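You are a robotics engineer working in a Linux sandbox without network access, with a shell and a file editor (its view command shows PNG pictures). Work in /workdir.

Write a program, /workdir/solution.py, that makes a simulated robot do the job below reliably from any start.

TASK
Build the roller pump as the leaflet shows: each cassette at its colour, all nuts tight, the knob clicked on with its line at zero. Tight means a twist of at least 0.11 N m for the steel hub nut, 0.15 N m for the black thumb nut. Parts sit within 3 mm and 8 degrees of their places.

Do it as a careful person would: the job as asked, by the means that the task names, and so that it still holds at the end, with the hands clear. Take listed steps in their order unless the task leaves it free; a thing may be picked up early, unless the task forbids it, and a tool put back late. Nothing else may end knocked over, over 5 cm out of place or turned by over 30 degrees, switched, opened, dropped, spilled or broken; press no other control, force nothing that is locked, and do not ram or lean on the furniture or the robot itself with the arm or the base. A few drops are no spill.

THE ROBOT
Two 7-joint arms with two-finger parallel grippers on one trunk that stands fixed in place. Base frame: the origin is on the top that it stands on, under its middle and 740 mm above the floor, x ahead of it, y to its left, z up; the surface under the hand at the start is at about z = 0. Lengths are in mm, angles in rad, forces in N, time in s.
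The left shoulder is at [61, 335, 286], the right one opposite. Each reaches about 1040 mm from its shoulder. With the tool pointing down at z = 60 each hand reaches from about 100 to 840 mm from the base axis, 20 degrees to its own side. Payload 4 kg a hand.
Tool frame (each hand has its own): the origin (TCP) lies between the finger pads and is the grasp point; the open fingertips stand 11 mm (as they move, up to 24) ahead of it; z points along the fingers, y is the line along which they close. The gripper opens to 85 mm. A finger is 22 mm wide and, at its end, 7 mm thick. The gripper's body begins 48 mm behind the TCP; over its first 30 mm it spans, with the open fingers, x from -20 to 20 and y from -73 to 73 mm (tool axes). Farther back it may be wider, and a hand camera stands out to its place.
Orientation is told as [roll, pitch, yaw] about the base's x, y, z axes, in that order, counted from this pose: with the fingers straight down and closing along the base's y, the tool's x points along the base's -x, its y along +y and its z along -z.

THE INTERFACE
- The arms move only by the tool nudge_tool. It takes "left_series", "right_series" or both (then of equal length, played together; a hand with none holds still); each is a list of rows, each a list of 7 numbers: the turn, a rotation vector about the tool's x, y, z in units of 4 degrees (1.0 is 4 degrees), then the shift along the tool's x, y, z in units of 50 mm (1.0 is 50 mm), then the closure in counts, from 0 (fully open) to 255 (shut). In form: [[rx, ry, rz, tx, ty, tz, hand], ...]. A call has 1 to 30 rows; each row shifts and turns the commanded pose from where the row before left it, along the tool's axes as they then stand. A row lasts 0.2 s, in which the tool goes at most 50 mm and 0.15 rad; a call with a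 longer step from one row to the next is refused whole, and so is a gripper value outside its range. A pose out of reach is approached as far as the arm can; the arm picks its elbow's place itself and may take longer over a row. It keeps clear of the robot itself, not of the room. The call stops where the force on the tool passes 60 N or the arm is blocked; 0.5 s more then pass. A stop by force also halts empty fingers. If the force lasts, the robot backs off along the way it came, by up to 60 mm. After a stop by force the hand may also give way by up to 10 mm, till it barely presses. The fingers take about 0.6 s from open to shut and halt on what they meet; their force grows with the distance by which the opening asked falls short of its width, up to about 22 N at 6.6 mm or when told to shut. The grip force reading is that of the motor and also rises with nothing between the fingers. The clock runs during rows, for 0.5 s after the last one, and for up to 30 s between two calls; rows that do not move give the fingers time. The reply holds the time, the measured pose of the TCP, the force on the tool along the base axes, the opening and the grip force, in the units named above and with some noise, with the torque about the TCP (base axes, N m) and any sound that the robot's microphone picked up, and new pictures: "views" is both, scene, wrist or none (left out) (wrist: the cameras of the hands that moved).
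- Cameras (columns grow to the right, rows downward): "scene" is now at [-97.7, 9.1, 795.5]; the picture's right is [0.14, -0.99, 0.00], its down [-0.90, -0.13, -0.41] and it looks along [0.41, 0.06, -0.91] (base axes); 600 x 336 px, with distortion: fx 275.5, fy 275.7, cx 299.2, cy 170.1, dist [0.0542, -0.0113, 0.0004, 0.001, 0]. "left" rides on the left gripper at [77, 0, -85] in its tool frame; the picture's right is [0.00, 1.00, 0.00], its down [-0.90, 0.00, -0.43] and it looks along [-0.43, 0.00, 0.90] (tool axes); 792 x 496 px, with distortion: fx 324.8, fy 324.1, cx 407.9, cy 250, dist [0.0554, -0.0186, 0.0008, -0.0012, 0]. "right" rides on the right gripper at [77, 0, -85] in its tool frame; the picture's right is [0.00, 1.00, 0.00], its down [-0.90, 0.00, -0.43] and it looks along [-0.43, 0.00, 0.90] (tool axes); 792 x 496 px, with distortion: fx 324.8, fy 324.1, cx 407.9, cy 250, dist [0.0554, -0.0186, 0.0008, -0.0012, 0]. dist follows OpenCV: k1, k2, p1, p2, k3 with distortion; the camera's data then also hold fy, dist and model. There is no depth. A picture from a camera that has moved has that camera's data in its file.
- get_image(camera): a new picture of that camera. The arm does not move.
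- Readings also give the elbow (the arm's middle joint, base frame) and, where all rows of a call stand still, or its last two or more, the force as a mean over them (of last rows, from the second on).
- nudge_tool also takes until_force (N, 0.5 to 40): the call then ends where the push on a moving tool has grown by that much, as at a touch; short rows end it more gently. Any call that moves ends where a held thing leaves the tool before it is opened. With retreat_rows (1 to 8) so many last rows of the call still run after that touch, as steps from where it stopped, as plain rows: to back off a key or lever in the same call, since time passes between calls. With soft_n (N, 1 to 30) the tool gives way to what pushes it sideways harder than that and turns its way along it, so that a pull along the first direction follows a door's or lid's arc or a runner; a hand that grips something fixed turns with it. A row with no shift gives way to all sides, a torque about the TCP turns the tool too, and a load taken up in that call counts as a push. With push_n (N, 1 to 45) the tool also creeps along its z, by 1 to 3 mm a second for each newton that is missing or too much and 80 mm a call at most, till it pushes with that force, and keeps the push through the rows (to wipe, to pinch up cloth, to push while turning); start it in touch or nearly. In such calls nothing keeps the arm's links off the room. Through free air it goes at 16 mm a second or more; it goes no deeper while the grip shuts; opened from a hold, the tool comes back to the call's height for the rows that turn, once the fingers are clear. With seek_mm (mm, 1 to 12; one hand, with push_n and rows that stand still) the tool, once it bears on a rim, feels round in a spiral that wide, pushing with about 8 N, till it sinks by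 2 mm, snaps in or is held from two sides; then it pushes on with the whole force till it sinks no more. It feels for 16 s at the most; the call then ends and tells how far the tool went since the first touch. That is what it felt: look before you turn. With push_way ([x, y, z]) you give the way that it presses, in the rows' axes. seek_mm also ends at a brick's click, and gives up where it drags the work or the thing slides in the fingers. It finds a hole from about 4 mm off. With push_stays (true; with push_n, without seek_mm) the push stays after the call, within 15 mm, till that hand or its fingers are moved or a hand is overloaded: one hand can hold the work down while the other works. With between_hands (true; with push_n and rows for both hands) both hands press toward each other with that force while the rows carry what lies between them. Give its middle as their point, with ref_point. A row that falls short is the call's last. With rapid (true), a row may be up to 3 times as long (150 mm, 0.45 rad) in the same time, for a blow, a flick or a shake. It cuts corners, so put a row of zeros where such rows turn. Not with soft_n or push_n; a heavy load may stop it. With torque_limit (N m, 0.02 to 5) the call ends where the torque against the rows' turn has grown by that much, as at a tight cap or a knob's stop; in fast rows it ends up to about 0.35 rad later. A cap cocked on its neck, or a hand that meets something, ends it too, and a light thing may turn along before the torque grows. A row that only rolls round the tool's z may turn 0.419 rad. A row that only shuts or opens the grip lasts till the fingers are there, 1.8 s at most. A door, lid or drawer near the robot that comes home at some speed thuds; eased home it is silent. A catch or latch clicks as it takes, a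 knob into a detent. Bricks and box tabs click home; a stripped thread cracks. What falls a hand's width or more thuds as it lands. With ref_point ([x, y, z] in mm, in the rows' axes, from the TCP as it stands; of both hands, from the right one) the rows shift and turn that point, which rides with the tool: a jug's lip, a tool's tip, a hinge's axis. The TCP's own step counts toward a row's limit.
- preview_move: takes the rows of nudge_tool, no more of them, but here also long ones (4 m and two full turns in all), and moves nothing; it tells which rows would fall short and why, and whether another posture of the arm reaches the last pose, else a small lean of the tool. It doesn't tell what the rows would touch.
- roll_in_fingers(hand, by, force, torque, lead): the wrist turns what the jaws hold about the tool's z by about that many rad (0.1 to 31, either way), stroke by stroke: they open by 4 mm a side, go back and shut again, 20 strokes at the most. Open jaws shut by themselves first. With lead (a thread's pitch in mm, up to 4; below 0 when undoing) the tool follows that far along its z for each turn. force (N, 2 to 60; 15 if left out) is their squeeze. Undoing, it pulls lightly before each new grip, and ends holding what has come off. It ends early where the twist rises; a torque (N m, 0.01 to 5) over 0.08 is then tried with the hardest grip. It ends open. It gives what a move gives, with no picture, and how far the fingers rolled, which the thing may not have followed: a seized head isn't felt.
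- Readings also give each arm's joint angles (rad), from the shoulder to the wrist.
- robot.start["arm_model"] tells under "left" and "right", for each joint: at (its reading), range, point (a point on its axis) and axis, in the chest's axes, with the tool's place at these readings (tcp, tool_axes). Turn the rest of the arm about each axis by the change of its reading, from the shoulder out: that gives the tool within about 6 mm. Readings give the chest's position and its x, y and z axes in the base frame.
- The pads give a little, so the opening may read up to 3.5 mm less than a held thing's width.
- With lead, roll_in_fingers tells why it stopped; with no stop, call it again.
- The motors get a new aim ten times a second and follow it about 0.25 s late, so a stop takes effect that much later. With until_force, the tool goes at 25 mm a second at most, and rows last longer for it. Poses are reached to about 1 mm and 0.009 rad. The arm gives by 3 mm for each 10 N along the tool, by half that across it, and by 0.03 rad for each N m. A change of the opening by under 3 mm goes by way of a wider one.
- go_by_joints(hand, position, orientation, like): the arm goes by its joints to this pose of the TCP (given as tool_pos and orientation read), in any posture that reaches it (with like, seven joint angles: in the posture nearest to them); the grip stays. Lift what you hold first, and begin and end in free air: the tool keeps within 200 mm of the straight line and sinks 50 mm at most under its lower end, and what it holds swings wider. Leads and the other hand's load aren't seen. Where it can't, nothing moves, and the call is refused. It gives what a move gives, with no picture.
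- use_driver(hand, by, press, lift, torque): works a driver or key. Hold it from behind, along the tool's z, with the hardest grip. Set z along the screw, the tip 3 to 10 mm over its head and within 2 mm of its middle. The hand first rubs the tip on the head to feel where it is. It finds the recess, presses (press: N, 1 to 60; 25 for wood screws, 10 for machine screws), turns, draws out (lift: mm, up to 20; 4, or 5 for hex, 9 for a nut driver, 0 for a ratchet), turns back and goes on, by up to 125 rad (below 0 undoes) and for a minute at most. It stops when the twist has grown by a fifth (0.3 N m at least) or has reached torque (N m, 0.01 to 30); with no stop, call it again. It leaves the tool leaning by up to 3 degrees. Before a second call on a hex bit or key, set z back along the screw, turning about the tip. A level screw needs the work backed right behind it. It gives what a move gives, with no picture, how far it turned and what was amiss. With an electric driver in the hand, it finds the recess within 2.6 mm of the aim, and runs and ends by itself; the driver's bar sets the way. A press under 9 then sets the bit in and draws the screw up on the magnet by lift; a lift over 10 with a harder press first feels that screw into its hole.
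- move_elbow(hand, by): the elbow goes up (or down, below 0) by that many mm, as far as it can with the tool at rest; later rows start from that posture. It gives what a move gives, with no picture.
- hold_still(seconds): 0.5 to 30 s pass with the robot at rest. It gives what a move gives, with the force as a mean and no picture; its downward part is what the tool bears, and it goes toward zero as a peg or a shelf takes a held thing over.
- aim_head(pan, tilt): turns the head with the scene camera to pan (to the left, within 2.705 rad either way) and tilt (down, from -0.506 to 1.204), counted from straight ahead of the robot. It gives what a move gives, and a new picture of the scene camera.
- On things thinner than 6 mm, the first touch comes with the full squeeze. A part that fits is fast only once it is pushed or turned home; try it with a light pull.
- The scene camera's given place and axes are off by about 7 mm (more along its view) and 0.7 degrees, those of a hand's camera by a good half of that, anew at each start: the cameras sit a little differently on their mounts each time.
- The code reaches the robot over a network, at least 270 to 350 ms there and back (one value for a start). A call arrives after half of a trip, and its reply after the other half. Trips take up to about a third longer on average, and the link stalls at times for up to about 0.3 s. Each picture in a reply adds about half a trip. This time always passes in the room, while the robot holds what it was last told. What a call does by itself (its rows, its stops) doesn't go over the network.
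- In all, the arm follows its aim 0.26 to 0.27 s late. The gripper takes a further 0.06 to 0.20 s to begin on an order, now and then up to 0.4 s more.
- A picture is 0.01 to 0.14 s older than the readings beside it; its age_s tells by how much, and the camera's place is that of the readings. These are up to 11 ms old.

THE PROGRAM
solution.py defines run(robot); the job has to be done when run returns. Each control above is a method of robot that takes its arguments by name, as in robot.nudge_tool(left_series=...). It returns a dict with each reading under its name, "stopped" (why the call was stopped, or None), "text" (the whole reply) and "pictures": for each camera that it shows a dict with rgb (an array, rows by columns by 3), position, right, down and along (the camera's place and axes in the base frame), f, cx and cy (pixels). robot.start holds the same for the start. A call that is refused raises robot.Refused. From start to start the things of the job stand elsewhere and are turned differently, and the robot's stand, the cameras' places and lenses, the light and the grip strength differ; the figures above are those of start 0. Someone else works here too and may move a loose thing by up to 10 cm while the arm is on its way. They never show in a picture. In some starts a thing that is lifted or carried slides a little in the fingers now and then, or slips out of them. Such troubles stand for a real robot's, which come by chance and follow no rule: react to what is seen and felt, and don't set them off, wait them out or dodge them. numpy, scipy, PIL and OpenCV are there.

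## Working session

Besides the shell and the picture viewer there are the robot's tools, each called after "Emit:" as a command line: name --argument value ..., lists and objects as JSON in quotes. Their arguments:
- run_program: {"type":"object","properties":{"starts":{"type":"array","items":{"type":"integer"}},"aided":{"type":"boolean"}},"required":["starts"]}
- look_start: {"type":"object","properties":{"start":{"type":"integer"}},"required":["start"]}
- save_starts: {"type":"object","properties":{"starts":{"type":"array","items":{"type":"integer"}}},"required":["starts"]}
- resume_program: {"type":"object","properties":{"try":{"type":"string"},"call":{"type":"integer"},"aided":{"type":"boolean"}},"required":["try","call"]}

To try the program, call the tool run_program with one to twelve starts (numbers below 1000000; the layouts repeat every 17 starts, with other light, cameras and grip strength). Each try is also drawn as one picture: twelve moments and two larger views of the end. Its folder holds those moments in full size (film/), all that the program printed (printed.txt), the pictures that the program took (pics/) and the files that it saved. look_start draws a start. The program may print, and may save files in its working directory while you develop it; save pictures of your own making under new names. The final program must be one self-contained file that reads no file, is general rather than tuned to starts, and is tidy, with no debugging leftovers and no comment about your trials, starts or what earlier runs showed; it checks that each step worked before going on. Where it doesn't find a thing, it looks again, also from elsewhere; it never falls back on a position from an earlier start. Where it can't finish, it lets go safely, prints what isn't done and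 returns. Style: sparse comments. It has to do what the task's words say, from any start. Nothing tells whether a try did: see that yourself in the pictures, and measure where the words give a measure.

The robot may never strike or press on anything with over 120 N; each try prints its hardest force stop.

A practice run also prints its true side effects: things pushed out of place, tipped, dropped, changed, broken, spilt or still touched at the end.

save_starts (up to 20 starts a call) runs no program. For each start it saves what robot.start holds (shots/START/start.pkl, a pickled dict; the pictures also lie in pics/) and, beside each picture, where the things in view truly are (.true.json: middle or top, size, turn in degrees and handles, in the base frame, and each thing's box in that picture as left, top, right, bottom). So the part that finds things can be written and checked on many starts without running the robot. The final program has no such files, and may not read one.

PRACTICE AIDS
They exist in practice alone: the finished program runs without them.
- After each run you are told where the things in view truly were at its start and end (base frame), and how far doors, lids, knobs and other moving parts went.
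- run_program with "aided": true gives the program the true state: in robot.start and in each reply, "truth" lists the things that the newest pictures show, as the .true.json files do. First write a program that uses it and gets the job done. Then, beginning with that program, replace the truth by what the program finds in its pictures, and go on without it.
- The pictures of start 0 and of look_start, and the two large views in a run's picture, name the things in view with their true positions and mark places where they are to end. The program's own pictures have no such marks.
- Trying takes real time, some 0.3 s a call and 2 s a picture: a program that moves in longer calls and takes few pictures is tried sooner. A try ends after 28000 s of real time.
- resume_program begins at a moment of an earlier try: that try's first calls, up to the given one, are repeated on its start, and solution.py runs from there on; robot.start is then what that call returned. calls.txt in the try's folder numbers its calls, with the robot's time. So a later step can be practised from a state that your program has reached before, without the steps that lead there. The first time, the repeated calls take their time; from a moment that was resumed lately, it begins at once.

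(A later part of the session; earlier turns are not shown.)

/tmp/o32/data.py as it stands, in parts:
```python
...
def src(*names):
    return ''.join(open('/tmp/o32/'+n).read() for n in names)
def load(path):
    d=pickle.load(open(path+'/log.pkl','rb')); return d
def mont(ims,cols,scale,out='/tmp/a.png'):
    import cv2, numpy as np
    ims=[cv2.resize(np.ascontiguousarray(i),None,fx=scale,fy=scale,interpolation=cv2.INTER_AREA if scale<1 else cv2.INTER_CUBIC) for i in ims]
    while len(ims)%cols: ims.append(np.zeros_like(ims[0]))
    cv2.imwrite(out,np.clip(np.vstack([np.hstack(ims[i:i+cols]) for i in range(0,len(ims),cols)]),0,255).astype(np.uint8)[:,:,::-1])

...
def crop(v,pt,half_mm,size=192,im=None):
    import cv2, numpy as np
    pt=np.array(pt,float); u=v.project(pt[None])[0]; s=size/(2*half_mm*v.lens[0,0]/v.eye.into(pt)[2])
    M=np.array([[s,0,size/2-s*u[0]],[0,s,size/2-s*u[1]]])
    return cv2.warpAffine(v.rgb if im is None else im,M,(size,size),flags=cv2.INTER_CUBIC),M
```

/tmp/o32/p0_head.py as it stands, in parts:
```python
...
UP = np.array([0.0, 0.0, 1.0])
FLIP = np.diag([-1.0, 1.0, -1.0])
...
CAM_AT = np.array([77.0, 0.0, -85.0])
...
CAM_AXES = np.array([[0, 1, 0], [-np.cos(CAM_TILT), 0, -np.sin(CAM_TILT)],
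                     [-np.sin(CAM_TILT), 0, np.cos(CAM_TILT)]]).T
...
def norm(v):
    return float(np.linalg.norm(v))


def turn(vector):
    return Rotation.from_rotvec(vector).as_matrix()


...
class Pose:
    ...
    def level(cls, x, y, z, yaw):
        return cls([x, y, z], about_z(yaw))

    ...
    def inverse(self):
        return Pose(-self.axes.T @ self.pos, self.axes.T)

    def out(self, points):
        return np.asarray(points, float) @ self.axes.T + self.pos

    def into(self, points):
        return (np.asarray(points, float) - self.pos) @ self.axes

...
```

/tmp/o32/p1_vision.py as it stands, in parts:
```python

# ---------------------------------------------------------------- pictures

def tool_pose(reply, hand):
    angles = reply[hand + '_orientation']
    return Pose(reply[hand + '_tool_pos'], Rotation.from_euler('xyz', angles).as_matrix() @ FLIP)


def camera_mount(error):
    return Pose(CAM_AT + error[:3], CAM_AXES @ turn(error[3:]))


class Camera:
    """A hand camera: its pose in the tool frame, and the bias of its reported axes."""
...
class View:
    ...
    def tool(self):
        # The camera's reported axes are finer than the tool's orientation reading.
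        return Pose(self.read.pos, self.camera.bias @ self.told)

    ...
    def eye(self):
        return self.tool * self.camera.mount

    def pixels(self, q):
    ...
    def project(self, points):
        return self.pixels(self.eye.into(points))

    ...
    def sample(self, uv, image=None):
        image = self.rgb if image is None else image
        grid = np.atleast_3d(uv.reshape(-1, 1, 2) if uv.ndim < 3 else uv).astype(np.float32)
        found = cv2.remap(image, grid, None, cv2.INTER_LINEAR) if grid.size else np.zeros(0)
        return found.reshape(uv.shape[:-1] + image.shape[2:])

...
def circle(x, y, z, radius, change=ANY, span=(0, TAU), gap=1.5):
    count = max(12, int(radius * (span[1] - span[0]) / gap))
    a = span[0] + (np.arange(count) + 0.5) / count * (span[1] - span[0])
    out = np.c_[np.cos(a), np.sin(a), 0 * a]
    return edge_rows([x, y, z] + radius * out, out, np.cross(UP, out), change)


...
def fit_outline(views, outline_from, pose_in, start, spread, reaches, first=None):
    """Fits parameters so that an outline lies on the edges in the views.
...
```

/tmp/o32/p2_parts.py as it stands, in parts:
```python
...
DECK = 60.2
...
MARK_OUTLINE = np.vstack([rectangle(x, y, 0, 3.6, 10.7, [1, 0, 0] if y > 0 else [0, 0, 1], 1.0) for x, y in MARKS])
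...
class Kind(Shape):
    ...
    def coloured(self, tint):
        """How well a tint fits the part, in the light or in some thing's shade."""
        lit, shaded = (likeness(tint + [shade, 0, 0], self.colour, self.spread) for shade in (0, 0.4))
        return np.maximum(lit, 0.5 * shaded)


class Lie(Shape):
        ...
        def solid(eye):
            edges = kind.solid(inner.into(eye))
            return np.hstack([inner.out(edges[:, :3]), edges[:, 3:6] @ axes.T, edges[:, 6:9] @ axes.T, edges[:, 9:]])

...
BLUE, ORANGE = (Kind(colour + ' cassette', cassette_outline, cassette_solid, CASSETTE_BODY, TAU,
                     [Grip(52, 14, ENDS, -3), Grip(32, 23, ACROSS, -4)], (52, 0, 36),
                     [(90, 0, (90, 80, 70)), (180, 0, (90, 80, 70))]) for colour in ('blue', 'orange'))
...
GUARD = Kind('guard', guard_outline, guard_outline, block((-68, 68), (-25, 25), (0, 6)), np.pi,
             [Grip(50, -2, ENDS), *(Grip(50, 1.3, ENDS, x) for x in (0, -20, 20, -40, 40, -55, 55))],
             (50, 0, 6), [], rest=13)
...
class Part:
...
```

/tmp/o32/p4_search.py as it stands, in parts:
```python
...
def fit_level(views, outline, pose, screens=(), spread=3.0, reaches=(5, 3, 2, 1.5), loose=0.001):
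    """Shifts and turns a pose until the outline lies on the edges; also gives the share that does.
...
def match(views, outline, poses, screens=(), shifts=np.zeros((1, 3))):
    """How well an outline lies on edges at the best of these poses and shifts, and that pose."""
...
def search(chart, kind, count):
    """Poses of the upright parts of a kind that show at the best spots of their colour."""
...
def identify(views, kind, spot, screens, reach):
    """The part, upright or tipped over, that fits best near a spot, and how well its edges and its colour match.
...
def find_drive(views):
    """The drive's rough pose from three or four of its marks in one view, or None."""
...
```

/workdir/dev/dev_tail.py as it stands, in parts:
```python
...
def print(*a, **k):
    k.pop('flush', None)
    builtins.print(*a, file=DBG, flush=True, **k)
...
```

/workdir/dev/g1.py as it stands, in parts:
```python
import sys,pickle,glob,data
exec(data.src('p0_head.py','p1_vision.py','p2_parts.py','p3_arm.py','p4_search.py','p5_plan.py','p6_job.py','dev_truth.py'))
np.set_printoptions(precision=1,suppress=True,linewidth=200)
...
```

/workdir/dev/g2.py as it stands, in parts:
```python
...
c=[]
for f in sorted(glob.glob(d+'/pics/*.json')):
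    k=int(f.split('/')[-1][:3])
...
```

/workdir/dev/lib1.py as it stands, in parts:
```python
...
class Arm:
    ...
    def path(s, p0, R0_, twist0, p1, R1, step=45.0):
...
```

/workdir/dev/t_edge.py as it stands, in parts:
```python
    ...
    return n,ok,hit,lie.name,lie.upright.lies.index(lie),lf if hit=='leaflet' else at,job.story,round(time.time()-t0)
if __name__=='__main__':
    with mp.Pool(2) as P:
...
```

```bash
cd /workdir/dev; cat x11.py; cat f1.py | head -40; cat ../runs/034_start229/pics/383_right.json; awk '{print $1,$2,$4}' ../runs/034_start229/calls.txt | sed -n 283,300p | tr '\n' ';'; echo; awk '{print $1,$2,$4}' ../runs/034_start235/calls.txt | sed -n 290,315p | tr '\n' ';'; cat t_id.py | head -40
```

```text
def experiment(robot):
    robot.start = {**robot.start, 'arm_model': pickle.load(open('/workdir/shots/11/start.pkl', 'rb'))['arm_model']}
    job = Job(robot)
    bench = job.bench
    stock = bench.take_stock

    def take_stock(views):
        for seat in bench.seats[:6]: seat.filled = True
        stock(views)
    bench.take_stock = take_stock
    job.persist(job.survey)
    checkpoint(job, 'surveyed')
    dbg('loose', [(p.kind.name, p.pose.pos) for p in bench.loose])
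    try:
        job.persist(job.mount, bench.steps[3])
    except Stuck as stuck:
        say('Stuck:', stuck)
    job.withdraw()
    say('open:', [s.kind.name for s in job.bench.seats if not s.filled])
import glob,re,numpy as np
for f in sorted(glob.glob('/workdir/runs/*/dbg.txt')):
    L=open(f).read().split('\n')
    for i,l in enumerate(L):
        m=re.match(r'\[\d+ \d+\] pick (.*?) (\d) \[(.*?)\] (left|right) (\S+) (\S+) \[(.*?)\] (\S+)',l)
        if m:
            lean=np.array(m.group(7).split(),float)
            if np.linalg.norm(lean)>50:
                out=[]
                for k in L[i+1:i+16]:
                    if ' pick ' in k: break
                    if 'Trying' in k or 'shut' in k or 'set down' in k or '  at ' in k or 'inspected' in k: out.append(k[:90])
                print(f.split('/')[3],m.group(1),m.group(2),m.group(3),m.group(4),'lean %.0f'%np.linalg.norm(lean),m.group(8))
                for o in out: print('      ',o)
{"position": [372.1, -597.9, 82.0], "right": [-0.8311, -0.5561, 0.0013], "down": [-0.2658, 0.3993, 0.8775], "along": [-0.4885, 0.729, -0.4796], "f": 324.8, "cx": 407.9, "cy": 250.0, "fy": 324.1, "dist": [0.0554, -0.0186, 0.0008, -0.0012, 0], "model": "radial", "age_s": 0.127}283 724.3 nudge_tool;284 725.3 nudge_tool;285 729.0 nudge_tool;286 731.2 move_elbow;287 732.6 nudge_tool;288 733.6 nudge_tool;289 740.6 nudge_tool;290 741.6 nudge_tool;291 743.1 nudge_tool;292 744.3 nudge_tool;293 746.0 nudge_tool;294 749.3 nudge_tool;295 752.9 nudge_tool;296 754.0 nudge_tool;297 760.3 nudge_tool;298 761.3 nudge_tool;299 764.7 nudge_tool;300 766.6 nudge_tool;
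290 786.8 nudge_tool;291 787.9 nudge_tool;292 789.9 nudge_tool;293 791.0 nudge_tool;294 793.2 nudge_tool;295 799.0 nudge_tool;296 800.2 nudge_tool;297 801.7 nudge_tool;298 803.9 nudge_tool;299 805.0 nudge_tool;300 809.5 nudge_tool;301 810.6 nudge_tool;302 814.1 nudge_tool;303 815.2 nudge_tool;304 819.5 nudge_tool;305 825.3 nudge_tool;306 826.4 nudge_tool;307 833.0 nudge_tool;308 836.2 nudge_tool;309 837.3 nudge_tool;310 845.1 nudge_tool;311 846.2 nudge_tool;312 853.1 nudge_tool;313 854.2 nudge_tool;314 858.3 nudge_tool;315 859.3 nudge_tool;from data import *
exec(src('p0_head.py','p1_vision.py','p2_parts.py','p3_arm.py','p4_search.py','dev_truth.py'))
np.set_printoptions(precision=1,suppress=True,linewidth=200)
def dbg(*a): pass
import time
BY={k.name:k for k in KINDS}
cases=pickle.load(open('cases.pkl','rb'))
ims=[]
for i,c in enumerate(cases):
    if c['kind']!='guard': continue
    vs=case_views(c,globals()); t=c['truth']; t0=time.time()
    for views in (vs[:1],vs[1:]):
      if not views: continue
      for off in ((3,-2),(-8,6)):
        spot=np.array([t['centre'][0]+off[0],t['centre'][1]+off[1],0.]); t0=time.time()
        p,e=identify(views,GUARD,spot,[],14)
        print(i,len(views),t['tilt'],'%.2f'%e,p.pose.out([0,0,3])-t['centre'],np.degrees(np.arccos(p.pose.axes[2,2])).round(1),'low %.1f'%p.pose.out(GUARD.body)[:,2].min(),'%.1fs'%(time.time()-t0))
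    v=views[-1] if views else vs[0]; im,M=crop(v,t['centre'],90,320); im=np.ascontiguousarray(im.clip(0,255).astype(np.uint8))
    for u in v.project(p.pose.out(p.kind.solid(p.pose.into(v.eye.pos))[::2,:3])): im[tuple(np.clip(np.round(M@[*u,1]),0,319).astype(int)[::-1])]=(255,255,0)
    ims.append(im)
mont(ims,4,1)
```

```bash
cd /workdir/dev; export OMP_NUM_THREADS=1 OPENBLAS_NUM_THREADS=1; cat > pv.py <<'E'
"""Views from the pics folder of a try without a log; the cameras are calibrated anew."""
from data import *
import json,time,os
exec(src('p0_head.py','p1_vision.py','p2_parts.py','p3_arm.py','p4_search.py','p5_plan.py','p6_job.py','dev_truth.py'))
np.set_printoptions(precision=2,suppress=True,linewidth=200); cv2.setNumThreads(1)
def dbg(*a): pass
def folder_views(d):
    cams={h:Camera() for h in ('left','right')}; files={int(f.split('/')[-1][:3]):f for f in sorted(glob.glob(d+'/pics/*.json')) if 'true' not in f and 'scene' not in f}
    files.pop(0,None)
    def view(n,width=85):
        f=files[n]; j=json.load(open(f)); h=f.split('_')[-1][:-5]
        R=np.array([j['right'],j['down'],j['along']]).T@CAM_AXES.T; R=Rotation.from_matrix(R).as_matrix()
        j['rgb']=cv2.imread(f[:-5]+'.png')[:,:,::-1]
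        r={'pictures':{h:j},h+'_width':width,h+'_tool_pos':np.array(j['position'])-R@CAM_AT,h+'_orientation':Rotation.from_matrix(R@FLIP).as_euler('xyz')}
        return View(r,h,cams[h])
    cache='/tmp/cal_%s.pkl'%d.split('/')[-1]
    if not os.path.exists(cache):
        first=[view(n) for n in sorted(files)[:16]]; far=[v for v in first[:7] if v.tool.pos[2]>280]; near=[v for v in first if 140<v.tool.pos[2]<165][:6]
        drive=find_drive(far); x=np.zeros(15)
        def pose_in(x,v): return (v.tool*camera_mount(x[3:9] if v.camera is cams['left'] else x[9:])).inverse()*drive*Pose.level(x[0],x[1],0,x[2])
        for vs,roll,re in ((near,.002,[24,16,14,8,4,2,2]),(near+far,.01,[9,6,4,3,2,2])):
            x,share=fit_outline(vs,lambda e:MARK_OUTLINE,pose_in,np.zeros(15),[5,5,.03,*[6,6,6,.01,.01,roll]*2],re,x)
        p=drive*Pose.level(x[0],x[1],0,x[2]); print('cal',len(near),x,share,p.pos); pickle.dump((x,p.pos,p.axes),open(cache,'wb'))
    x,pos,axes=pickle.load(open(cache,'rb'))
    cams['left'].mount,cams['right'].mount=camera_mount(x[3:9]),camera_mount(x[9:])
    return view,Pose(pos,axes),sorted(files)
def overlay(v,part,half=70,size=320,at=None):
    im,M=crop(v,part.pose.out(part.kind.middle) if at is None else at,half,size); im=np.ascontiguousarray(im.clip(0,255).astype(np.uint8))
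    for u in v.project(part.pose.out(part.kind.solid(part.pose.into(v.eye.pos))[::2,:3])):
        cv2.circle(im,tuple(int(a) for a in np.clip(np.round(M@[*u,1]),0,size-1)),1,(255,255,0),-1)
    return im
if __name__=='__main__':
    view,drive,ns=folder_views('../runs/034_start229')
    for pair in ((328,332),(377,379),(391,393),(446,448),(459,461),(473,475),(475,477)):
        vs=[view(n) for n in pair]; p,e,c=identify(vs,ORANGE,np.array([280,-472,0.]),[],17); print(pair,ORANGE.lies.index(p.kind),p.pose.pos,e,c,[v.eye.pos.round() for v in vs])
    view,drive,ns=folder_views('../runs/034_start235')
    for pair in ((365,367),(369,371),(360,362)):
        vs=[view(n) for n in pair]; p,e,c=identify(vs,GUARD,np.array([298,-148,DECK]),[],17); print(pair,p.pose.pos,p.pose.axes[2],e,c,[v.eye.pos.round() for v in vs])
E
python pv.py; grep -h "inspected" ../runs/0{15,16,17,18,20,22,24,27,29,30,32,33}*/dbg.txt | python -c "
import sys,re,collections
D=collections.defaultdict(list)
for l in sys.stdin:
    m=re.search(r'inspected (.*?) (\d) \[.*\] \S+ (\S+) (\S+) (True|False)',l)
    if m: D[(' '.join(m.group(1).split()[len(m.group(1).split())//2:]),m.group(2),m.group(5))].append(float(m.group(3)))
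for k in sorted(D): v=sorted(D[k]); print(k,len(v),v[:3],v[len(v)//2],v[-2:])
"
```

```text
cal 6 [ 0.46  1.08 -0.   -0.9  -0.2   4.38 -0.   -0.    0.    1.5   0.16 -7.94  0.    0.01  0.01] 0.8935354661860572 [289.15 -51.    60.2 ]
(328, 332) 1 [ 286.92 -471.73   -0.  ] 0.5431102495034703 0.7222856960254911 [array([ 349., -512.,  225.]), array([ 214., -510.,  223.])]
(377, 379) 1 [ 286.97 -471.28   -0.  ] 0.4522882216784963 0.681671132010186 [array([ 340., -522.,  238.]), array([ 204., -523.,  237.])]
(391, 393) 1 [ 290.74 -466.56    0.  ] 0.31852318931343615 0.8091663546576396 [array([ 350., -495.,  241.]), array([ 282., -377.,  235.])]
(446, 448) 1 [ 287.   -471.24    0.  ] 0.4395627717708722 0.6614333157176577 [array([ 340., -523.,  238.]), array([ 205., -523.,  237.])]
(459, 461) 1 [ 288.97 -465.06   -0.  ] 0.32055890461951075 0.8126173275678163 [array([ 351., -495.,  239.]), array([ 286., -377.,  237.])]
(473, 475) 1 [ 286.22 -472.19   -0.  ] 0.5187437465071174 0.6840874532750574 [array([ 356., -509.,  239.]), array([ 220., -510.,  237.])]
(475, 477) 1 [ 288.55 -470.16    0.  ] 0.47751905917469606 0.7360205150951739 [array([ 220., -510.,  237.]), array([ 363., -457.,  232.])]
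cal 6 [-0.53 -2.41 -0.    2.5   1.84 -3.81  0.   -0.   -0.    1.84 -1.15 -6.67 -0.01  0.    0.  ] 0.8666165777060749 [ 339.18 -101.79   60.2 ]
(365, 367) [ 316.57 -147.34   76.73] [ 0.29 -0.06  0.96] 0.20762991271387418 2.5926713767816133e-24 [array([ 366., -108.,  271.]), array([256., -80., 271.])]
(369, 371) [ 303.77 -152.44   59.39] [-0.03  0.08  1.  ] 0.18009154033664782 0.016597494290540703 [array([352.,  21., 259.]), array([384., -88., 261.])]
(360, 362) [ 305.09 -156.57   66.82] [0.23 0.42 0.88] 0.22755818536815403 0.5813630194206575 [array([408., -60., 327.]), array([271., -62., 325.])]
('blue cassette', '0', 'True') 4 [0.69, 0.71, 0.76] 0.76 [0.76, 0.79]
('blue cassette', '1', 'True') 7 [0.54, 0.54, 0.55] 0.55 [0.59, 0.61]
('blue cassette', '2', 'True') 4 [0.67, 0.68, 0.69] 0.69 [0.69, 0.76]
('guard', '0', 'True') 11 [0.53, 0.59, 0.63] 0.66 [0.8, 0.81]
('hub nut', '0', 'True') 16 [0.42, 0.47, 0.56] 0.66 [0.81, 0.82]
('hub nut', '1', 'False') 8 [0.06, 0.07, 0.1] 0.11 [0.2, 0.23]
('hub nut', '2', 'False') 9 [0.08, 0.1, 0.19] 0.22 [0.27, 0.29]
('hub nut', '2', 'True') 8 [0.35, 0.38, 0.39] 0.49 [0.52, 0.54]
('hub nut', '3', 'True') 18 [0.47, 0.5, 0.5] 0.57 [0.66, 0.67]
('knob', '0', 'False') 1 [0.34] 0.34 [0.34]
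('knob', '0', 'True') 24 [0.31, 0.42, 0.64] 0.75 [0.85, 0.86]
('knob', '1', 'False') 6 [0.09, 0.09, 0.11] 0.11 [0.12, 0.13]
('knob', '1', 'True') 12 [0.43, 0.56, 0.57] 0.71 [0.76, 0.78]
('knob', '2', 'True') 11 [0.39, 0.5, 0.77] 0.8 [0.84, 0.88]
('nut roller', '0', 'True') 1 [0.7] 0.7 [0.7]
('nut roller', '1', 'False') 2 [0.1, 0.11] 0.11 [0.1, 0.11]
('plate', '0', 'True') 7 [0.77, 0.8, 0.82] 0.87 [0.88, 0.89]
('roller', '0', 'True') 35 [0.56, 0.6, 0.64] 0.75 [0.81, 0.81]
('roller', '1', 'False') 4 [0.1, 0.25, 0.25] 0.25 [0.25, 0.26]
('roller', '1', 'True') 14 [0.5, 0.54, 0.56] 0.6 [0.64, 0.68]
('rotor', '0', 'True') 9 [0.56, 0.56, 0.58] 0.6 [0.63, 0.64]
('rotor', '2', 'False') 1 [0.13] 0.13 [0.13]
('rotor', '2', 'True') 2 [0.43, 0.46] 0.46 [0.43, 0.46]
('rotor', '3', 'False') 1 [0.24] 0.24 [0.24]
('rotor', '3', 'True') 2 [0.74, 0.75] 0.75 [0.74, 0.75]
('thumb nut', '0', 'True') 14 [0.72, 0.73, 0.77] 0.85 [0.89, 0.89]
('thumb nut', '1', 'False') 6 [0.11, 0.14, 0.18] 0.2 [0.21, 0.25]
('thumb nut', '2', 'True') 10 [0.52, 0.6, 0.61] 0.64 [0.68, 0.68]
('thumb nut', '3', 'True') 22 [0.65, 0.65, 0.65] 0.74 [0.77, 0.77]
```

```bash
cd /workdir/dev; export OMP_NUM_THREADS=1 OPENBLAS_NUM_THREADS=1; cat > h1.py <<'E'
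from pv import *
def rough_scores(view, kind, blur, outlines, turns, middles):
    sides, edges = outlines
    size = blur * view.lens[0, 0] / norm(view.eye.pos - middles.mean(0))
    cues = np.dstack([view.ridges * (1 + size / 1.2), kind.coloured(view.tint)]) * view.clear[..., None]
    cues = cv2.GaussianBlur(cues.astype(np.float32), (0, 0), size)
    axes, middles = view.eye.axes.T @ turns, view.eye.into(middles)[:, None]
    edges = edges[(-middles @ axes @ sides.T)[:, 0].argmax(1)]
    points, along = (edges[..., k:k + 3] @ axes.transpose(0, 2, 1) for k in (0, 6))
    uv = view.pixels(middles + points)
    dx, dy = np.moveaxis(view.pixels(middles + points + along) - uv, -1, 0)
    seen = view.sample(uv, cues)
    ridges = (seen[..., 0] * (dy * dy - dx * dx) - seen[..., 1] * 2 * dx * dy) / (dx * dx + dy * dy + 1e-9)
    inside = view.sample(uv[:, ::2] * 0.75 + 0.25 * view.pixels(middles), cues)[..., 2]
    return ridges.mean(1) + CW * inside.mean(1)
CW=0.3
def tumble(views, kind, spot, reach, ceiling, seed=0, N=25000, rounds=4):
    rng = np.random.default_rng(seed)
    sides = Rotation.random(150, random_state=rng).apply(UP)
    solids = [kind.solid(kind.middle + 230 * side) for side in sides]
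    edges = np.array([s[np.linspace(0, len(s) - 1, 40).astype(int)] for s in solids])
    edges[..., :3] -= kind.middle
    hull = kind.body[::3] - kind.middle
    def rate(turns, places, blur):
        middles = places - (turns[:, 2] @ hull.T).min(1, keepdims=True) * UP
        return sum(rough_scores(view, kind, blur, (sides, edges), turns, middles) for view in views), middles
    blur = 2 + kind.radius / 12
    low, high = np.array([spot[0] - reach, spot[1] - reach, 0]), np.array([spot[0] + reach, spot[1] + reach, ceiling])
    T, P = [], []
    for _ in range(rounds):
        turns, places = Rotation.random(N, random_state=rng).as_matrix(), rng.uniform(low, high, (N, 3))
        keep = np.argsort(-rate(turns, places, blur)[0])[:2000 // rounds]
        T.append(turns[keep]); P.append(places[keep])
    turns, places = np.concatenate(T), np.concatenate(P)
    while len(turns) > 12:
        count = len(turns); kids = min(60, 25000 // count)
        jolt = rng.normal(0, 0.7 * blur, (kids, count, 6)) * rng.uniform(0.2, 1.3, (kids, count, 1)); jolt[0] = 0
        turns = (turns @ turn((jolt[..., :3] / np.ptp(hull, axis=0)[[[1, 2], [0, 2], [0, 1]],].max(1) * 2).reshape(-1, 3)).reshape(kids, count, 3, 3)).reshape(-1, 3, 3)
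        places = np.clip(places + jolt[..., 3:], low - [10, 10, 0], high + [10, 10, 0]).reshape(-1, 3)
        scores, middles = rate(turns, places, blur)
        best = scores.reshape(kids, count).argmax(0) * count + np.arange(count)
        best = best[np.argsort(-scores[best])[:int(0.6 * count)]]
        turns, places, middles, blur = turns[best], places[best], middles[best], max(0.7, 0.8 * blur)
    return [Pose(m - t @ kind.middle, t) for t, m in zip(turns, middles)]
def any_pose(views, kind, spot, screens, reach, ceiling, seed=0, **k):
    poses = [fit_level(views, kind.solid, pose, screens, 3, (4, 3, 2, 1.5), 3)[0] for pose in tumble(views, kind, spot, reach, ceiling, seed, **k)]
    sc = [match(views, kind.solid, [p], screens)[0] for p in poses]
    return poses[np.argmax(sc)], np.array(sc)
if __name__=='__main__':
    ims=[]
    view,drive,ns=folder_views('../runs/034_start229')
    for pair in ((328,332),(391,393),(459,461),(475,477)):
        t=time.time(); vs=[view(n) for n in pair]; p,sc=any_pose(vs,ORANGE,np.array([290,-465,0.]),[],30,0); print(pair,p.out(ORANGE.middle),p.axes[2],sc,'%.1f'%(time.time()-t)); ims.append(overlay(vs[0],Part(ORANGE,p)))
    view,drive,ns=folder_views('../runs/034_start235')
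    for pair in ((365,367),(369,371),(360,362),(365,367,369)):
        t=time.time(); vs=[view(n) for n in pair]; p,sc=any_pose(vs,GUARD,np.array([314,-130,DECK]),[],35,120); print(pair,p.out(GUARD.middle),p.axes[2],sc,'%.1f'%(time.time()-t)); ims.append(overlay(vs[1],Part(GUARD,p),95))
    mont(ims,4,1)
E
python h1.py
```

```text
(328, 332) [ 281.19 -476.52   34.32] [-0.37  0.93 -0.  ] [0.65 0.61 0.65 0.65 0.61 0.61 0.65 0.61 0.61 0.61 0.65] 3.6
(391, 393) [ 280.77 -475.63   37.42] [-0.36 -0.93  0.  ] [0.6 0.6 0.6 0.6 0.6 0.6 0.6 0.6 0.6 0.6 0.6] 3.4
(459, 461) [ 280.74 -475.6    37.42] [-0.36 -0.93  0.  ] [0.6 0.6 0.6 0.6 0.6 0.6 0.6 0.6 0.6 0.6 0.6] 3.4
(475, 477) [ 281.43 -476.71   34.22] [-0.34  0.94 -0.01] [0.57 0.56 0.56 0.58 0.56 0.56 0.59 0.56 0.56 0.54 0.56] 3.4
(365, 367) [ 355.09 -101.92  137.39] [-0.72 -0.29 -0.63] [0.37 0.37 0.41 0.37 0.36 0.4  0.36 0.37 0.41 0.37 0.37] 3.7
(369, 371) [ 300.08 -169.56   91.27] [-0.77 -0.38 -0.51] [0.46 0.48 0.4  0.41 0.39 0.37 0.4  0.4  0.4  0.41 0.4 ] 3.6
(360, 362) [ 295.9  -149.36   84.5 ] [-0.01  0.8   0.6 ] [0.52 0.52 0.53 0.52 0.52 0.52 0.53 0.37 0.53 0.28 0.4 ] 3.5
(365, 367, 369) [ 294.83 -149.95   82.82] [ 0.   -0.79  0.61] [0.5 0.5 0.5 0.5 0.5 0.5 0.5 0.5 0.5 0.5 0.5] 5.3
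```

View /tmp/a.png

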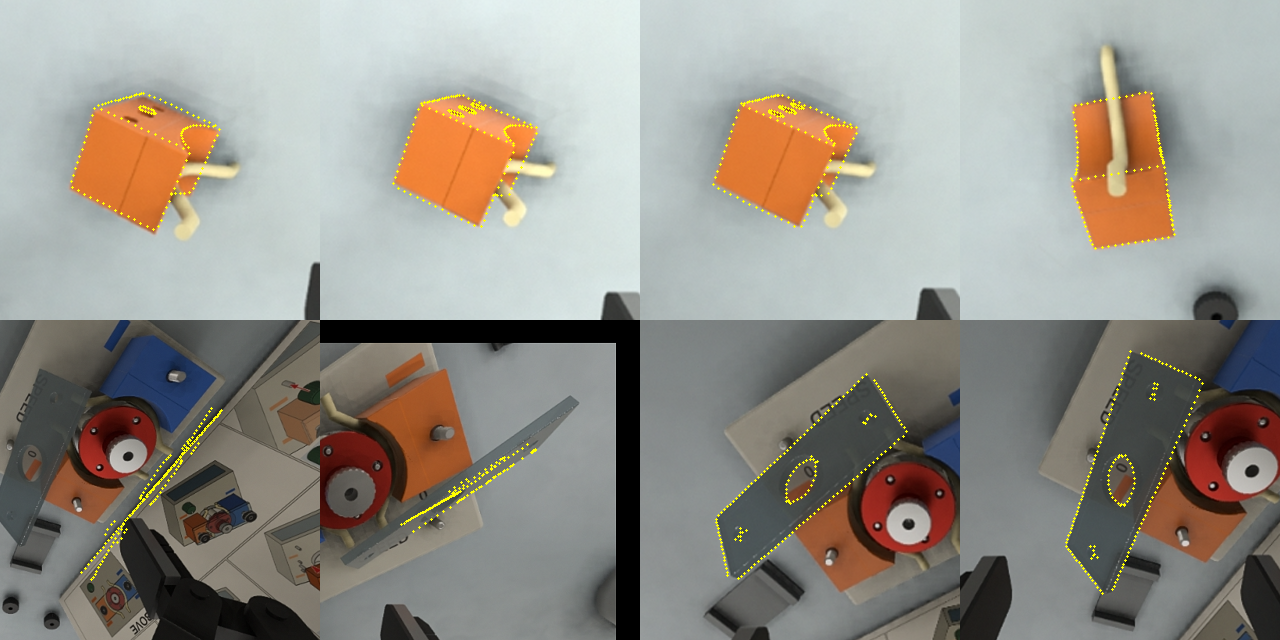

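```bash
cd /workdir/dev; wc -l p*.py; cat p0_head.py p1_vision.py
```

```text
    97 p0_head.py
   263 p1_vision.py
   336 p2_parts.py
   243 p3_arm.py
   283 p4_search.py
   360 p5_plan.py
   570 p6_job.py
     5 prof.py
    38 pv.py
  2195 total
"""Builds the roller pump in the order of its leaflet."""
from contextlib import suppress
from copy import copy
from functools import cached_property
from itertools import accumulate, chain, islice, product

import cv2
import numpy as np
from scipy.spatial import cKDTree
from scipy.spatial.transform import Rotation

TAU = 2 * np.pi
UP = np.array([0.0, 0.0, 1.0])
FLIP = np.diag([-1.0, 1.0, -1.0])
UPPER_ARM, FOREARM, WRIST = 421.0, 314.5, 310.0
CAM_AT = np.array([77.0, 0.0, -85.0])
CAM_TILT = np.radians(25.5)
CAM_AXES = np.array([[0, 1, 0], [-np.cos(CAM_TILT), 0, -np.sin(CAM_TILT)],
                     [-np.sin(CAM_TILT), 0, np.cos(CAM_TILT)]]).T


# ---------------------------------------------------------------- geometry

def norm(v):
    return float(np.linalg.norm(v))


def turn(vector):
    return Rotation.from_rotvec(vector).as_matrix()


def turn_of(matrix):
    axis = (matrix - matrix.T)[[2, 0, 1], [1, 2, 0]] / 2
    sine = norm(axis)
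    return np.arctan2(sine, (matrix.trace() - 1) / 2) * (axis / sine if sine else UP)


def about_z(angle):
    c, s = np.cos(angle), np.sin(angle)
    return np.array([[c, -s, 0], [s, c, 0], [0, 0, 1.0]])


def wrap(angle, period=TAU):
    return (angle + period / 2) % period - period / 2


def attitude(yaw, lean=(0.0, 0.0)):
    """Tool axes: fingers down, turned by yaw, then leant about a level axis."""
    return turn([lean[0], lean[1], 0]) @ about_z(yaw) @ FLIP


def yaw_and_lean(axes):
    pivot = np.cross(-UP, axes[:, 2])
    lean = pivot * np.arctan2(norm(pivot), -axes[2, 2]) / max(norm(pivot), 1e-9)
    level = turn(-lean) @ axes @ FLIP
    return np.arctan2(level[1, 0], level[0, 0]), lean[:2]


def tip_reach(width):
    """How far the fingertips stand ahead of the TCP at this opening."""
    return 11.2 + 0.925 * (np.sqrt(57.15 ** 2 - (width / 2 - 4.9) ** 2) - 43.0)


class Pose:
    def __init__(self, pos, axes=None):
        self.pos = np.array(pos, float)
        self.axes = np.eye(3) if axes is None else axes

    @classmethod
    def level(cls, x, y, z, yaw):
        return cls([x, y, z], about_z(yaw))

    @property
    def yaw(self):
        return np.arctan2(self.axes[1, 0], self.axes[0, 0])

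    def __mul__(self, other):
        return Pose(self.out(other.pos), self.axes @ other.axes)

    def inverse(self):
        return Pose(-self.axes.T @ self.pos, self.axes.T)

    def out(self, points):
        return np.asarray(points, float) @ self.axes.T + self.pos

    def into(self, points):
        return (np.asarray(points, float) - self.pos) @ self.axes

    def raised(self, by):
        return Pose(self.pos + by * UP, self.axes)

    def lifted(self, z):
        return self.raised(max(0.0, z - self.pos[2]))

    def backed(self, by):
        return Pose(self.out([0, 0, -by]), self.axes)


# ---------------------------------------------------------------- pictures

def tool_pose(reply, hand):
    angles = reply[hand + '_orientation']
    return Pose(reply[hand + '_tool_pos'], Rotation.from_euler('xyz', angles).as_matrix() @ FLIP)


def camera_mount(error):
    return Pose(CAM_AT + error[:3], CAM_AXES @ turn(error[3:]))


class Camera:
    """A hand camera: its pose in the tool frame, and the bias of its reported axes."""

    def __init__(self):
        self.mount = camera_mount(np.zeros(6))
        self.biases, self.bias = [], np.eye(3)


class View:
    def __init__(self, reply, hand, camera):
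        pic = reply['pictures'][hand]
        self.camera, self.width = camera, reply[hand + '_width']
        self.rgb = pic['rgb'].astype(np.float32)
        self.lens = np.array([[pic['f'], 0, pic['cx']], [0, pic['fy'], pic['cy']], [0, 0, 1.0]])
        self.dist = np.array(pic['dist'], float)
        self.read = tool_pose(reply, hand)
        told = np.array([pic['right'], pic['down'], pic['along']]).T
        self.told = Rotation.from_matrix(told @ CAM_AXES.T).as_matrix()
        if len(camera.biases) < 8:
            camera.biases.append(turn_of(self.read.axes @ self.told.T))
            camera.bias = turn(np.mean(camera.biases, 0))
        self.clear = self.beside_gripper()

    @property
    def tool(self):
        # The camera's reported axes are finer than the tool's orientation reading.
        return Pose(self.read.pos, self.camera.bias @ self.told)

    @property
    def eye(self):
        return self.tool * self.camera.mount

    def pixels(self, q):
        depth = np.maximum(q[..., 2], 1e-3)
        x, y = np.clip(q[..., 0] / depth, -1.6, 1.6), np.clip(q[..., 1] / depth, -1.2, 1.2)
        k1, k2, p1, p2, k3 = self.dist
        r2 = x * x + y * y
        k = 1 + r2 * (k1 + r2 * (k2 + r2 * k3))
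        u = x * k + 2 * p1 * x * y + p2 * (r2 + 2 * x * x)
        v = y * k + p1 * (r2 + 2 * y * y) + 2 * p2 * x * y
        return np.stack([u, v], -1) * self.lens.diagonal()[:2] + self.lens[:2, 2]

    def project(self, points):
        return self.pixels(self.eye.into(points))

    def on_level(self, uv, z):
        flat = cv2.undistortPoints(np.array(uv, float).reshape(-1, 1, 2), self.lens, self.dist)[:, 0]
        eye = self.eye
        rays = np.c_[flat, np.ones(len(flat))] @ eye.axes.T
        return eye.pos + rays * ((z - eye.pos[2]) / np.minimum(rays[:, 2], -1e-3))[:, None]

    def sample(self, uv, image=None):
        image = self.rgb if image is None else image
        grid = np.atleast_3d(uv.reshape(-1, 1, 2) if uv.ndim < 3 else uv).astype(np.float32)
        found = cv2.remap(image, grid, None, cv2.INTER_LINEAR) if grid.size else np.zeros(0)
        return found.reshape(uv.shape[:-1] + image.shape[2:])

    def cover(self, mask, uv):
        hull = cv2.convexHull(np.round(uv).astype(np.int32))
        cv2.fillConvexPoly(mask, hull, 0)

    def beside_gripper(self):
        """1 where the picture shows the room, 0 on the gripper and at the border."""
        mask = np.zeros(self.rgb.shape[:2], np.float32)
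        mask[2:-2, 2:-2] = 1
        mount = self.camera.mount
        for box in gripper_boxes(self.width)[:9]:
            self.cover(mask, self.pixels(mount.into(box[:3] + CORNERS * box[3:6])))
        return mask

    def shows(self, points, screens):
        inside = self.sample(self.project(points), self.clear) > 0.99
        inside[inside] = ~hidden(self.eye.pos, points[inside], screens)
        return inside

    @cached_property
    def tint(self):
        """Log lightness, red over green and blue over green, against the table round about."""
        r, g, b = cv2.split(np.log(cv2.GaussianBlur(self.rgb, (0, 0), 0.8) + 10))
        tint = cv2.merge([(r + g + b) / 3, r - g, b - g])
        small, clear = tint[::4, ::4], self.clear[::4, ::4] > 0
        bluish = small[..., 2] - small[..., 1]
        low, high = np.percentile(bluish[clear], [70, 90])
        table = np.median(small[clear & (bluish >= low) & (bluish <= high)], 0)
        ground = table
        for spread in ([0.6, 0.03, 0.03], [0.15, 0.02, 0.02]):
            weight = (clear * likeness(small, ground, spread))[..., None].astype(np.float32)
            total, count = (np.atleast_3d(cv2.GaussianBlur(a, (0, 0), 10)) for a in (weight * small, weight))
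            ground = (total + 0.01 * table) / (count + 0.01)
        return tint - cv2.resize(ground, tint.shape[1::-1])

    @cached_property
    def ridges(self):
        """The edges' direction as a vector of twice the angle, of length 1 where they are sharp."""
        image = np.log(cv2.GaussianBlur(self.rgb, (0, 0), 0.6) + 25)
        dx, dy = (cv2.Sobel(image, cv2.CV_32F, *order, scale=1 / 8) for order in ((1, 0), (0, 1)))
        xx, yy, xy = ((a * b).mean(2) for a, b in ((dx, dx), (dy, dy), (dx, dy)))
        return cv2.GaussianBlur(cv2.merge([xx - yy, 2 * xy]) / (xx + yy + 0.03 ** 2)[..., None], (0, 0), 0.7)


def likeness(tint, colour, spread):
    return np.exp(-0.5 * (((tint - colour) / spread) ** 2).sum(-1))


CORNERS = np.array([[x, y, z] for x in (-1, 1) for y in (-1, 1) for z in (-1, 1)], float)


def gripper_boxes(width):
    """Middle, half size and padding, in the tool frame, of pads, links, body, wrist and what is fixed to them."""
    h, tip = width / 2, tip_reach(width)
    fingers = [[0, h + 3.5, tip - 19, 11, 3.8, 19, 0], [0, h + 9, tip - 33, 8, 6, 17, 0],
               [0, h + 15, tip - 48, 19, 14, 12, 1], [0, 0.4 * h + 33, tip - 73, 19, 0.1 * h + 20, 22, 1]]
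    rest = [[0, 0, -95, 30, 42, 30, 2], [0, 0, -225, 0, 0, 85, 49], [0, 0, -WRIST, 0, 0, 0, 66],
            [70, 0, -100, 30, 24, 26, 5], [-38, 0, -101, 14, 17, 16, 1], [54, 0, -150, 20, 42, 10, 3]]
    return np.array([np.multiply(f, [1, s, 1, 1, 1, 1, 1]) for f in fingers for s in (-1, 1)] + rest)


def clearance(tool, width, points, load=0.0):
    """Least gap between the hand, with a load of that radius, and the points.

    The table counts too, but its height is known so well that a smaller gap will do.
    """
    boxes = gripper_boxes(width)
    if load:
        boxes = np.vstack([boxes, [0, 0, 20, 0.7 * load, 0.7 * load, 14, 0.3 * load]])
    lows = tool.out(boxes[:, :3])[:, 2] - boxes[:, 3:6] @ np.abs(tool.axes[2]) - boxes[:, 6]
    near = tool.into(points[points[:, 2] > lows.min() - (25 if load else 0.3)])
    near = near[(np.abs(near - [0, 0, -160]) < [140, 110, 250]).all(1)]
    gaps = np.linalg.norm(np.maximum(np.abs(near[:, None] - boxes[:, :3]) - boxes[:, 3:6], 0), axis=2) - boxes[:, 6]
    return min(gaps.min(initial=40.0), 12 * lows[:4].min(), 3 * lows[4:14].min())


def hidden(eye, points, boxes):
    """Which points lie in or behind one of the boxes, each a pose and a half size."""
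    behind = np.zeros(len(points), bool)
    for pose, half in boxes:
        start = pose.into(eye)
        rays = pose.into(points) - start + 1e-9
        one, two = (-np.array(half) - start) / rays, (half - start) / rays
        enter, leave = np.minimum(one, two).max(1), np.maximum(one, two).min(1)
        behind |= (enter < leave) & (leave > 0) & (enter < 1)
    return behind


# An outline is a table with a row for each sample of an edge: point, outward normal,
# tangent, and the change of colour expected along the normal (zero for any).
ANY = np.zeros(3)
LIGHTER = np.ones(3) / np.sqrt(3)


def edge_rows(points, normals, tangents, change):
    return np.hstack([points, *(np.broadcast_to(v, points.shape) for v in (normals, tangents, change))])


def circle(x, y, z, radius, change=ANY, span=(0, TAU), gap=1.5):
    count = max(12, int(radius * (span[1] - span[0]) / gap))
    a = span[0] + (np.arange(count) + 0.5) / count * (span[1] - span[0])
    out = np.c_[np.cos(a), np.sin(a), 0 * a]
    return edge_rows([x, y, z] + radius * out, out, np.cross(UP, out), change)


def line(a, b, change=ANY, gap=1.5):
    """The outward side is on the right, seen from above."""
    a, b = np.array(a, float), np.array(b, float)
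    along = (b - a) / norm(b - a)
    t = np.linspace(1.2, norm(b - a) - 1.2, max(2, int(norm(b - a) / gap)))
    return edge_rows(a + t[:, None] * along, np.cross(along, UP), along, change)


def rectangle(x, y, z, half_x, half_y, change=ANY, gap=1.5):
    c = [(x + i * half_x, y + j * half_y, z) for i, j in ((-1, -1), (1, -1), (1, 1), (-1, 1))]
    return np.vstack([line(c[k], c[(k + 1) % 4], change, gap) for k in range(4)])


def flanks(x, y, low, high, radius, eye, change=ANY, gap=1.5):
    """The two sides of an upright cylinder as they show from eye."""
    to_eye = np.array([eye[0] - x, eye[1] - y, 0])
    away = max(norm(to_eye), radius + 0.1)
    z = np.arange(low, high, gap)[:, None] * UP
    sides = [about_z(s * np.arccos(radius / away)) @ to_eye / away for s in (-1, 1)]
    return np.vstack([edge_rows([x, y, 0] + radius * out + z, out, UP, change) for out in sides])


def edge_pixels(view, pose, outline):
    """Pixels and pixel normals of an outline whose pose is given in the camera's frame."""
    q = pose.out(outline[:, :3])
    uv = view.pixels(q)
    along = view.pixels(q + 0.2 * outline[:, 6:9] @ pose.axes.T) - uv
    out = view.pixels(q + 0.2 * outline[:, 3:6] @ pose.axes.T) - uv
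    normal = along[:, ::-1] * [1, -1] / np.maximum(np.linalg.norm(along, axis=1, keepdims=True), 1e-9)
    return uv, normal * np.where((normal * out).sum(1, keepdims=True) < 0, -1, 1)


def edge_strength(view, uv, normal, change, offsets):
    """Relative step of colour across each edge sample, at these offsets in pixels."""
    along = normal[:, ::-1] * [1, -1]
    spots = uv[:, None] + normal[:, None] * offsets[None, :, None]
    inner, outer = (sum(view.sample(spots + (s * normal + t * along)[:, None]) for t in (-0.7, 0.7)) / 2
                    for s in (-0.9, 0.9))
    step = (outer - inner) / ((outer + inner).mean(-1, keepdims=True) / 2 + 25)
    signed = np.maximum((step * change[:, None]).sum(-1), 0)
    return np.where(change.any(1)[:, None], signed, np.linalg.norm(step, axis=-1))


def find_edges(view, uv, normal, change, reach):
    """Offset in pixels to the best edge near each sample, and its weight."""
    offsets = np.arange(-reach - 0.5, reach + 0.75, 0.5)
    strength = cv2.GaussianBlur(edge_strength(view, uv, normal, change, offsets), (5, 1), 1.0)
    left, mid, right = strength[:, :-2], strength[:, 1:-1], strength[:, 2:]
    peaks = np.where((mid >= left) & (mid > right), mid, 0)
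    best = (peaks * np.exp(-0.5 * (offsets[1:-1] / reach) ** 2)).argmax(1)
    l, m, r, height = (a[np.arange(len(uv)), best] for a in (left, mid, right, peaks))
    offset = offsets[best + 1] + 0.25 * np.clip((r - l) / np.maximum(2 * m - l - r, 1e-6), -1, 1)
    return offset, np.clip((height - 0.02) / 0.10, 0, 1)


def fit_outline(views, outline_from, pose_in, start, spread, reaches, first=None):
    """Fits parameters so that an outline lies on the edges in the views.

    pose_in(x, view) is the outline's pose in the camera's frame; spread says how far
    each parameter is likely to be from its start, and first is a better guess if there
    is one. Returns them and the share of the outline in view that lies on an edge.
    """
    start, spread = np.array(start, float), np.array(spread, float)
    x, share = start.copy() if first is None else first, 0.0
    for reach in reaches:
        rows, misses, weights = [], [], []
        for view in views:
            pose = pose_in(x, view)
            outline = outline_from(pose.inverse().pos)
            outline = outline[view.sample(view.pixels(pose.out(outline[:, :3])), view.clear) > 0.99]
            if len(outline) < 4:
                continue
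            uv, normal = edge_pixels(view, pose, outline)
            offset, weight = find_edges(view, uv, normal, outline[:, 9:], reach)
            moved = [view.pixels(pose_in(x + d, view).out(outline[:, :3])) for d in np.diag(spread * 1e-3)]
            rows.append(np.stack([((m - uv) * normal).sum(1) * 1e3 for m in moved], 1))
            misses.append(offset)
            weights.append(weight)
        if not rows:
            return x, 0.0
        jac, miss, weight = np.vstack(rows), np.concatenate(misses), np.concatenate(weights)
        step = np.zeros(len(x))
        for scale in np.geomspace(reach, max(0.35, reach / 6), 6):
            w = weight / (1 + ((miss - jac @ step) / scale) ** 2) ** 2
            step = np.linalg.solve(jac.T @ (jac * w[:, None]) + np.eye(len(x)),
                                   jac.T @ (w * miss) - (x - start) / spread)
        x = x + step * spread
        share = float(np.mean((np.abs(miss - jac @ step) < 0.9) * np.minimum(1, 2 * weight)))
    return x, share
```

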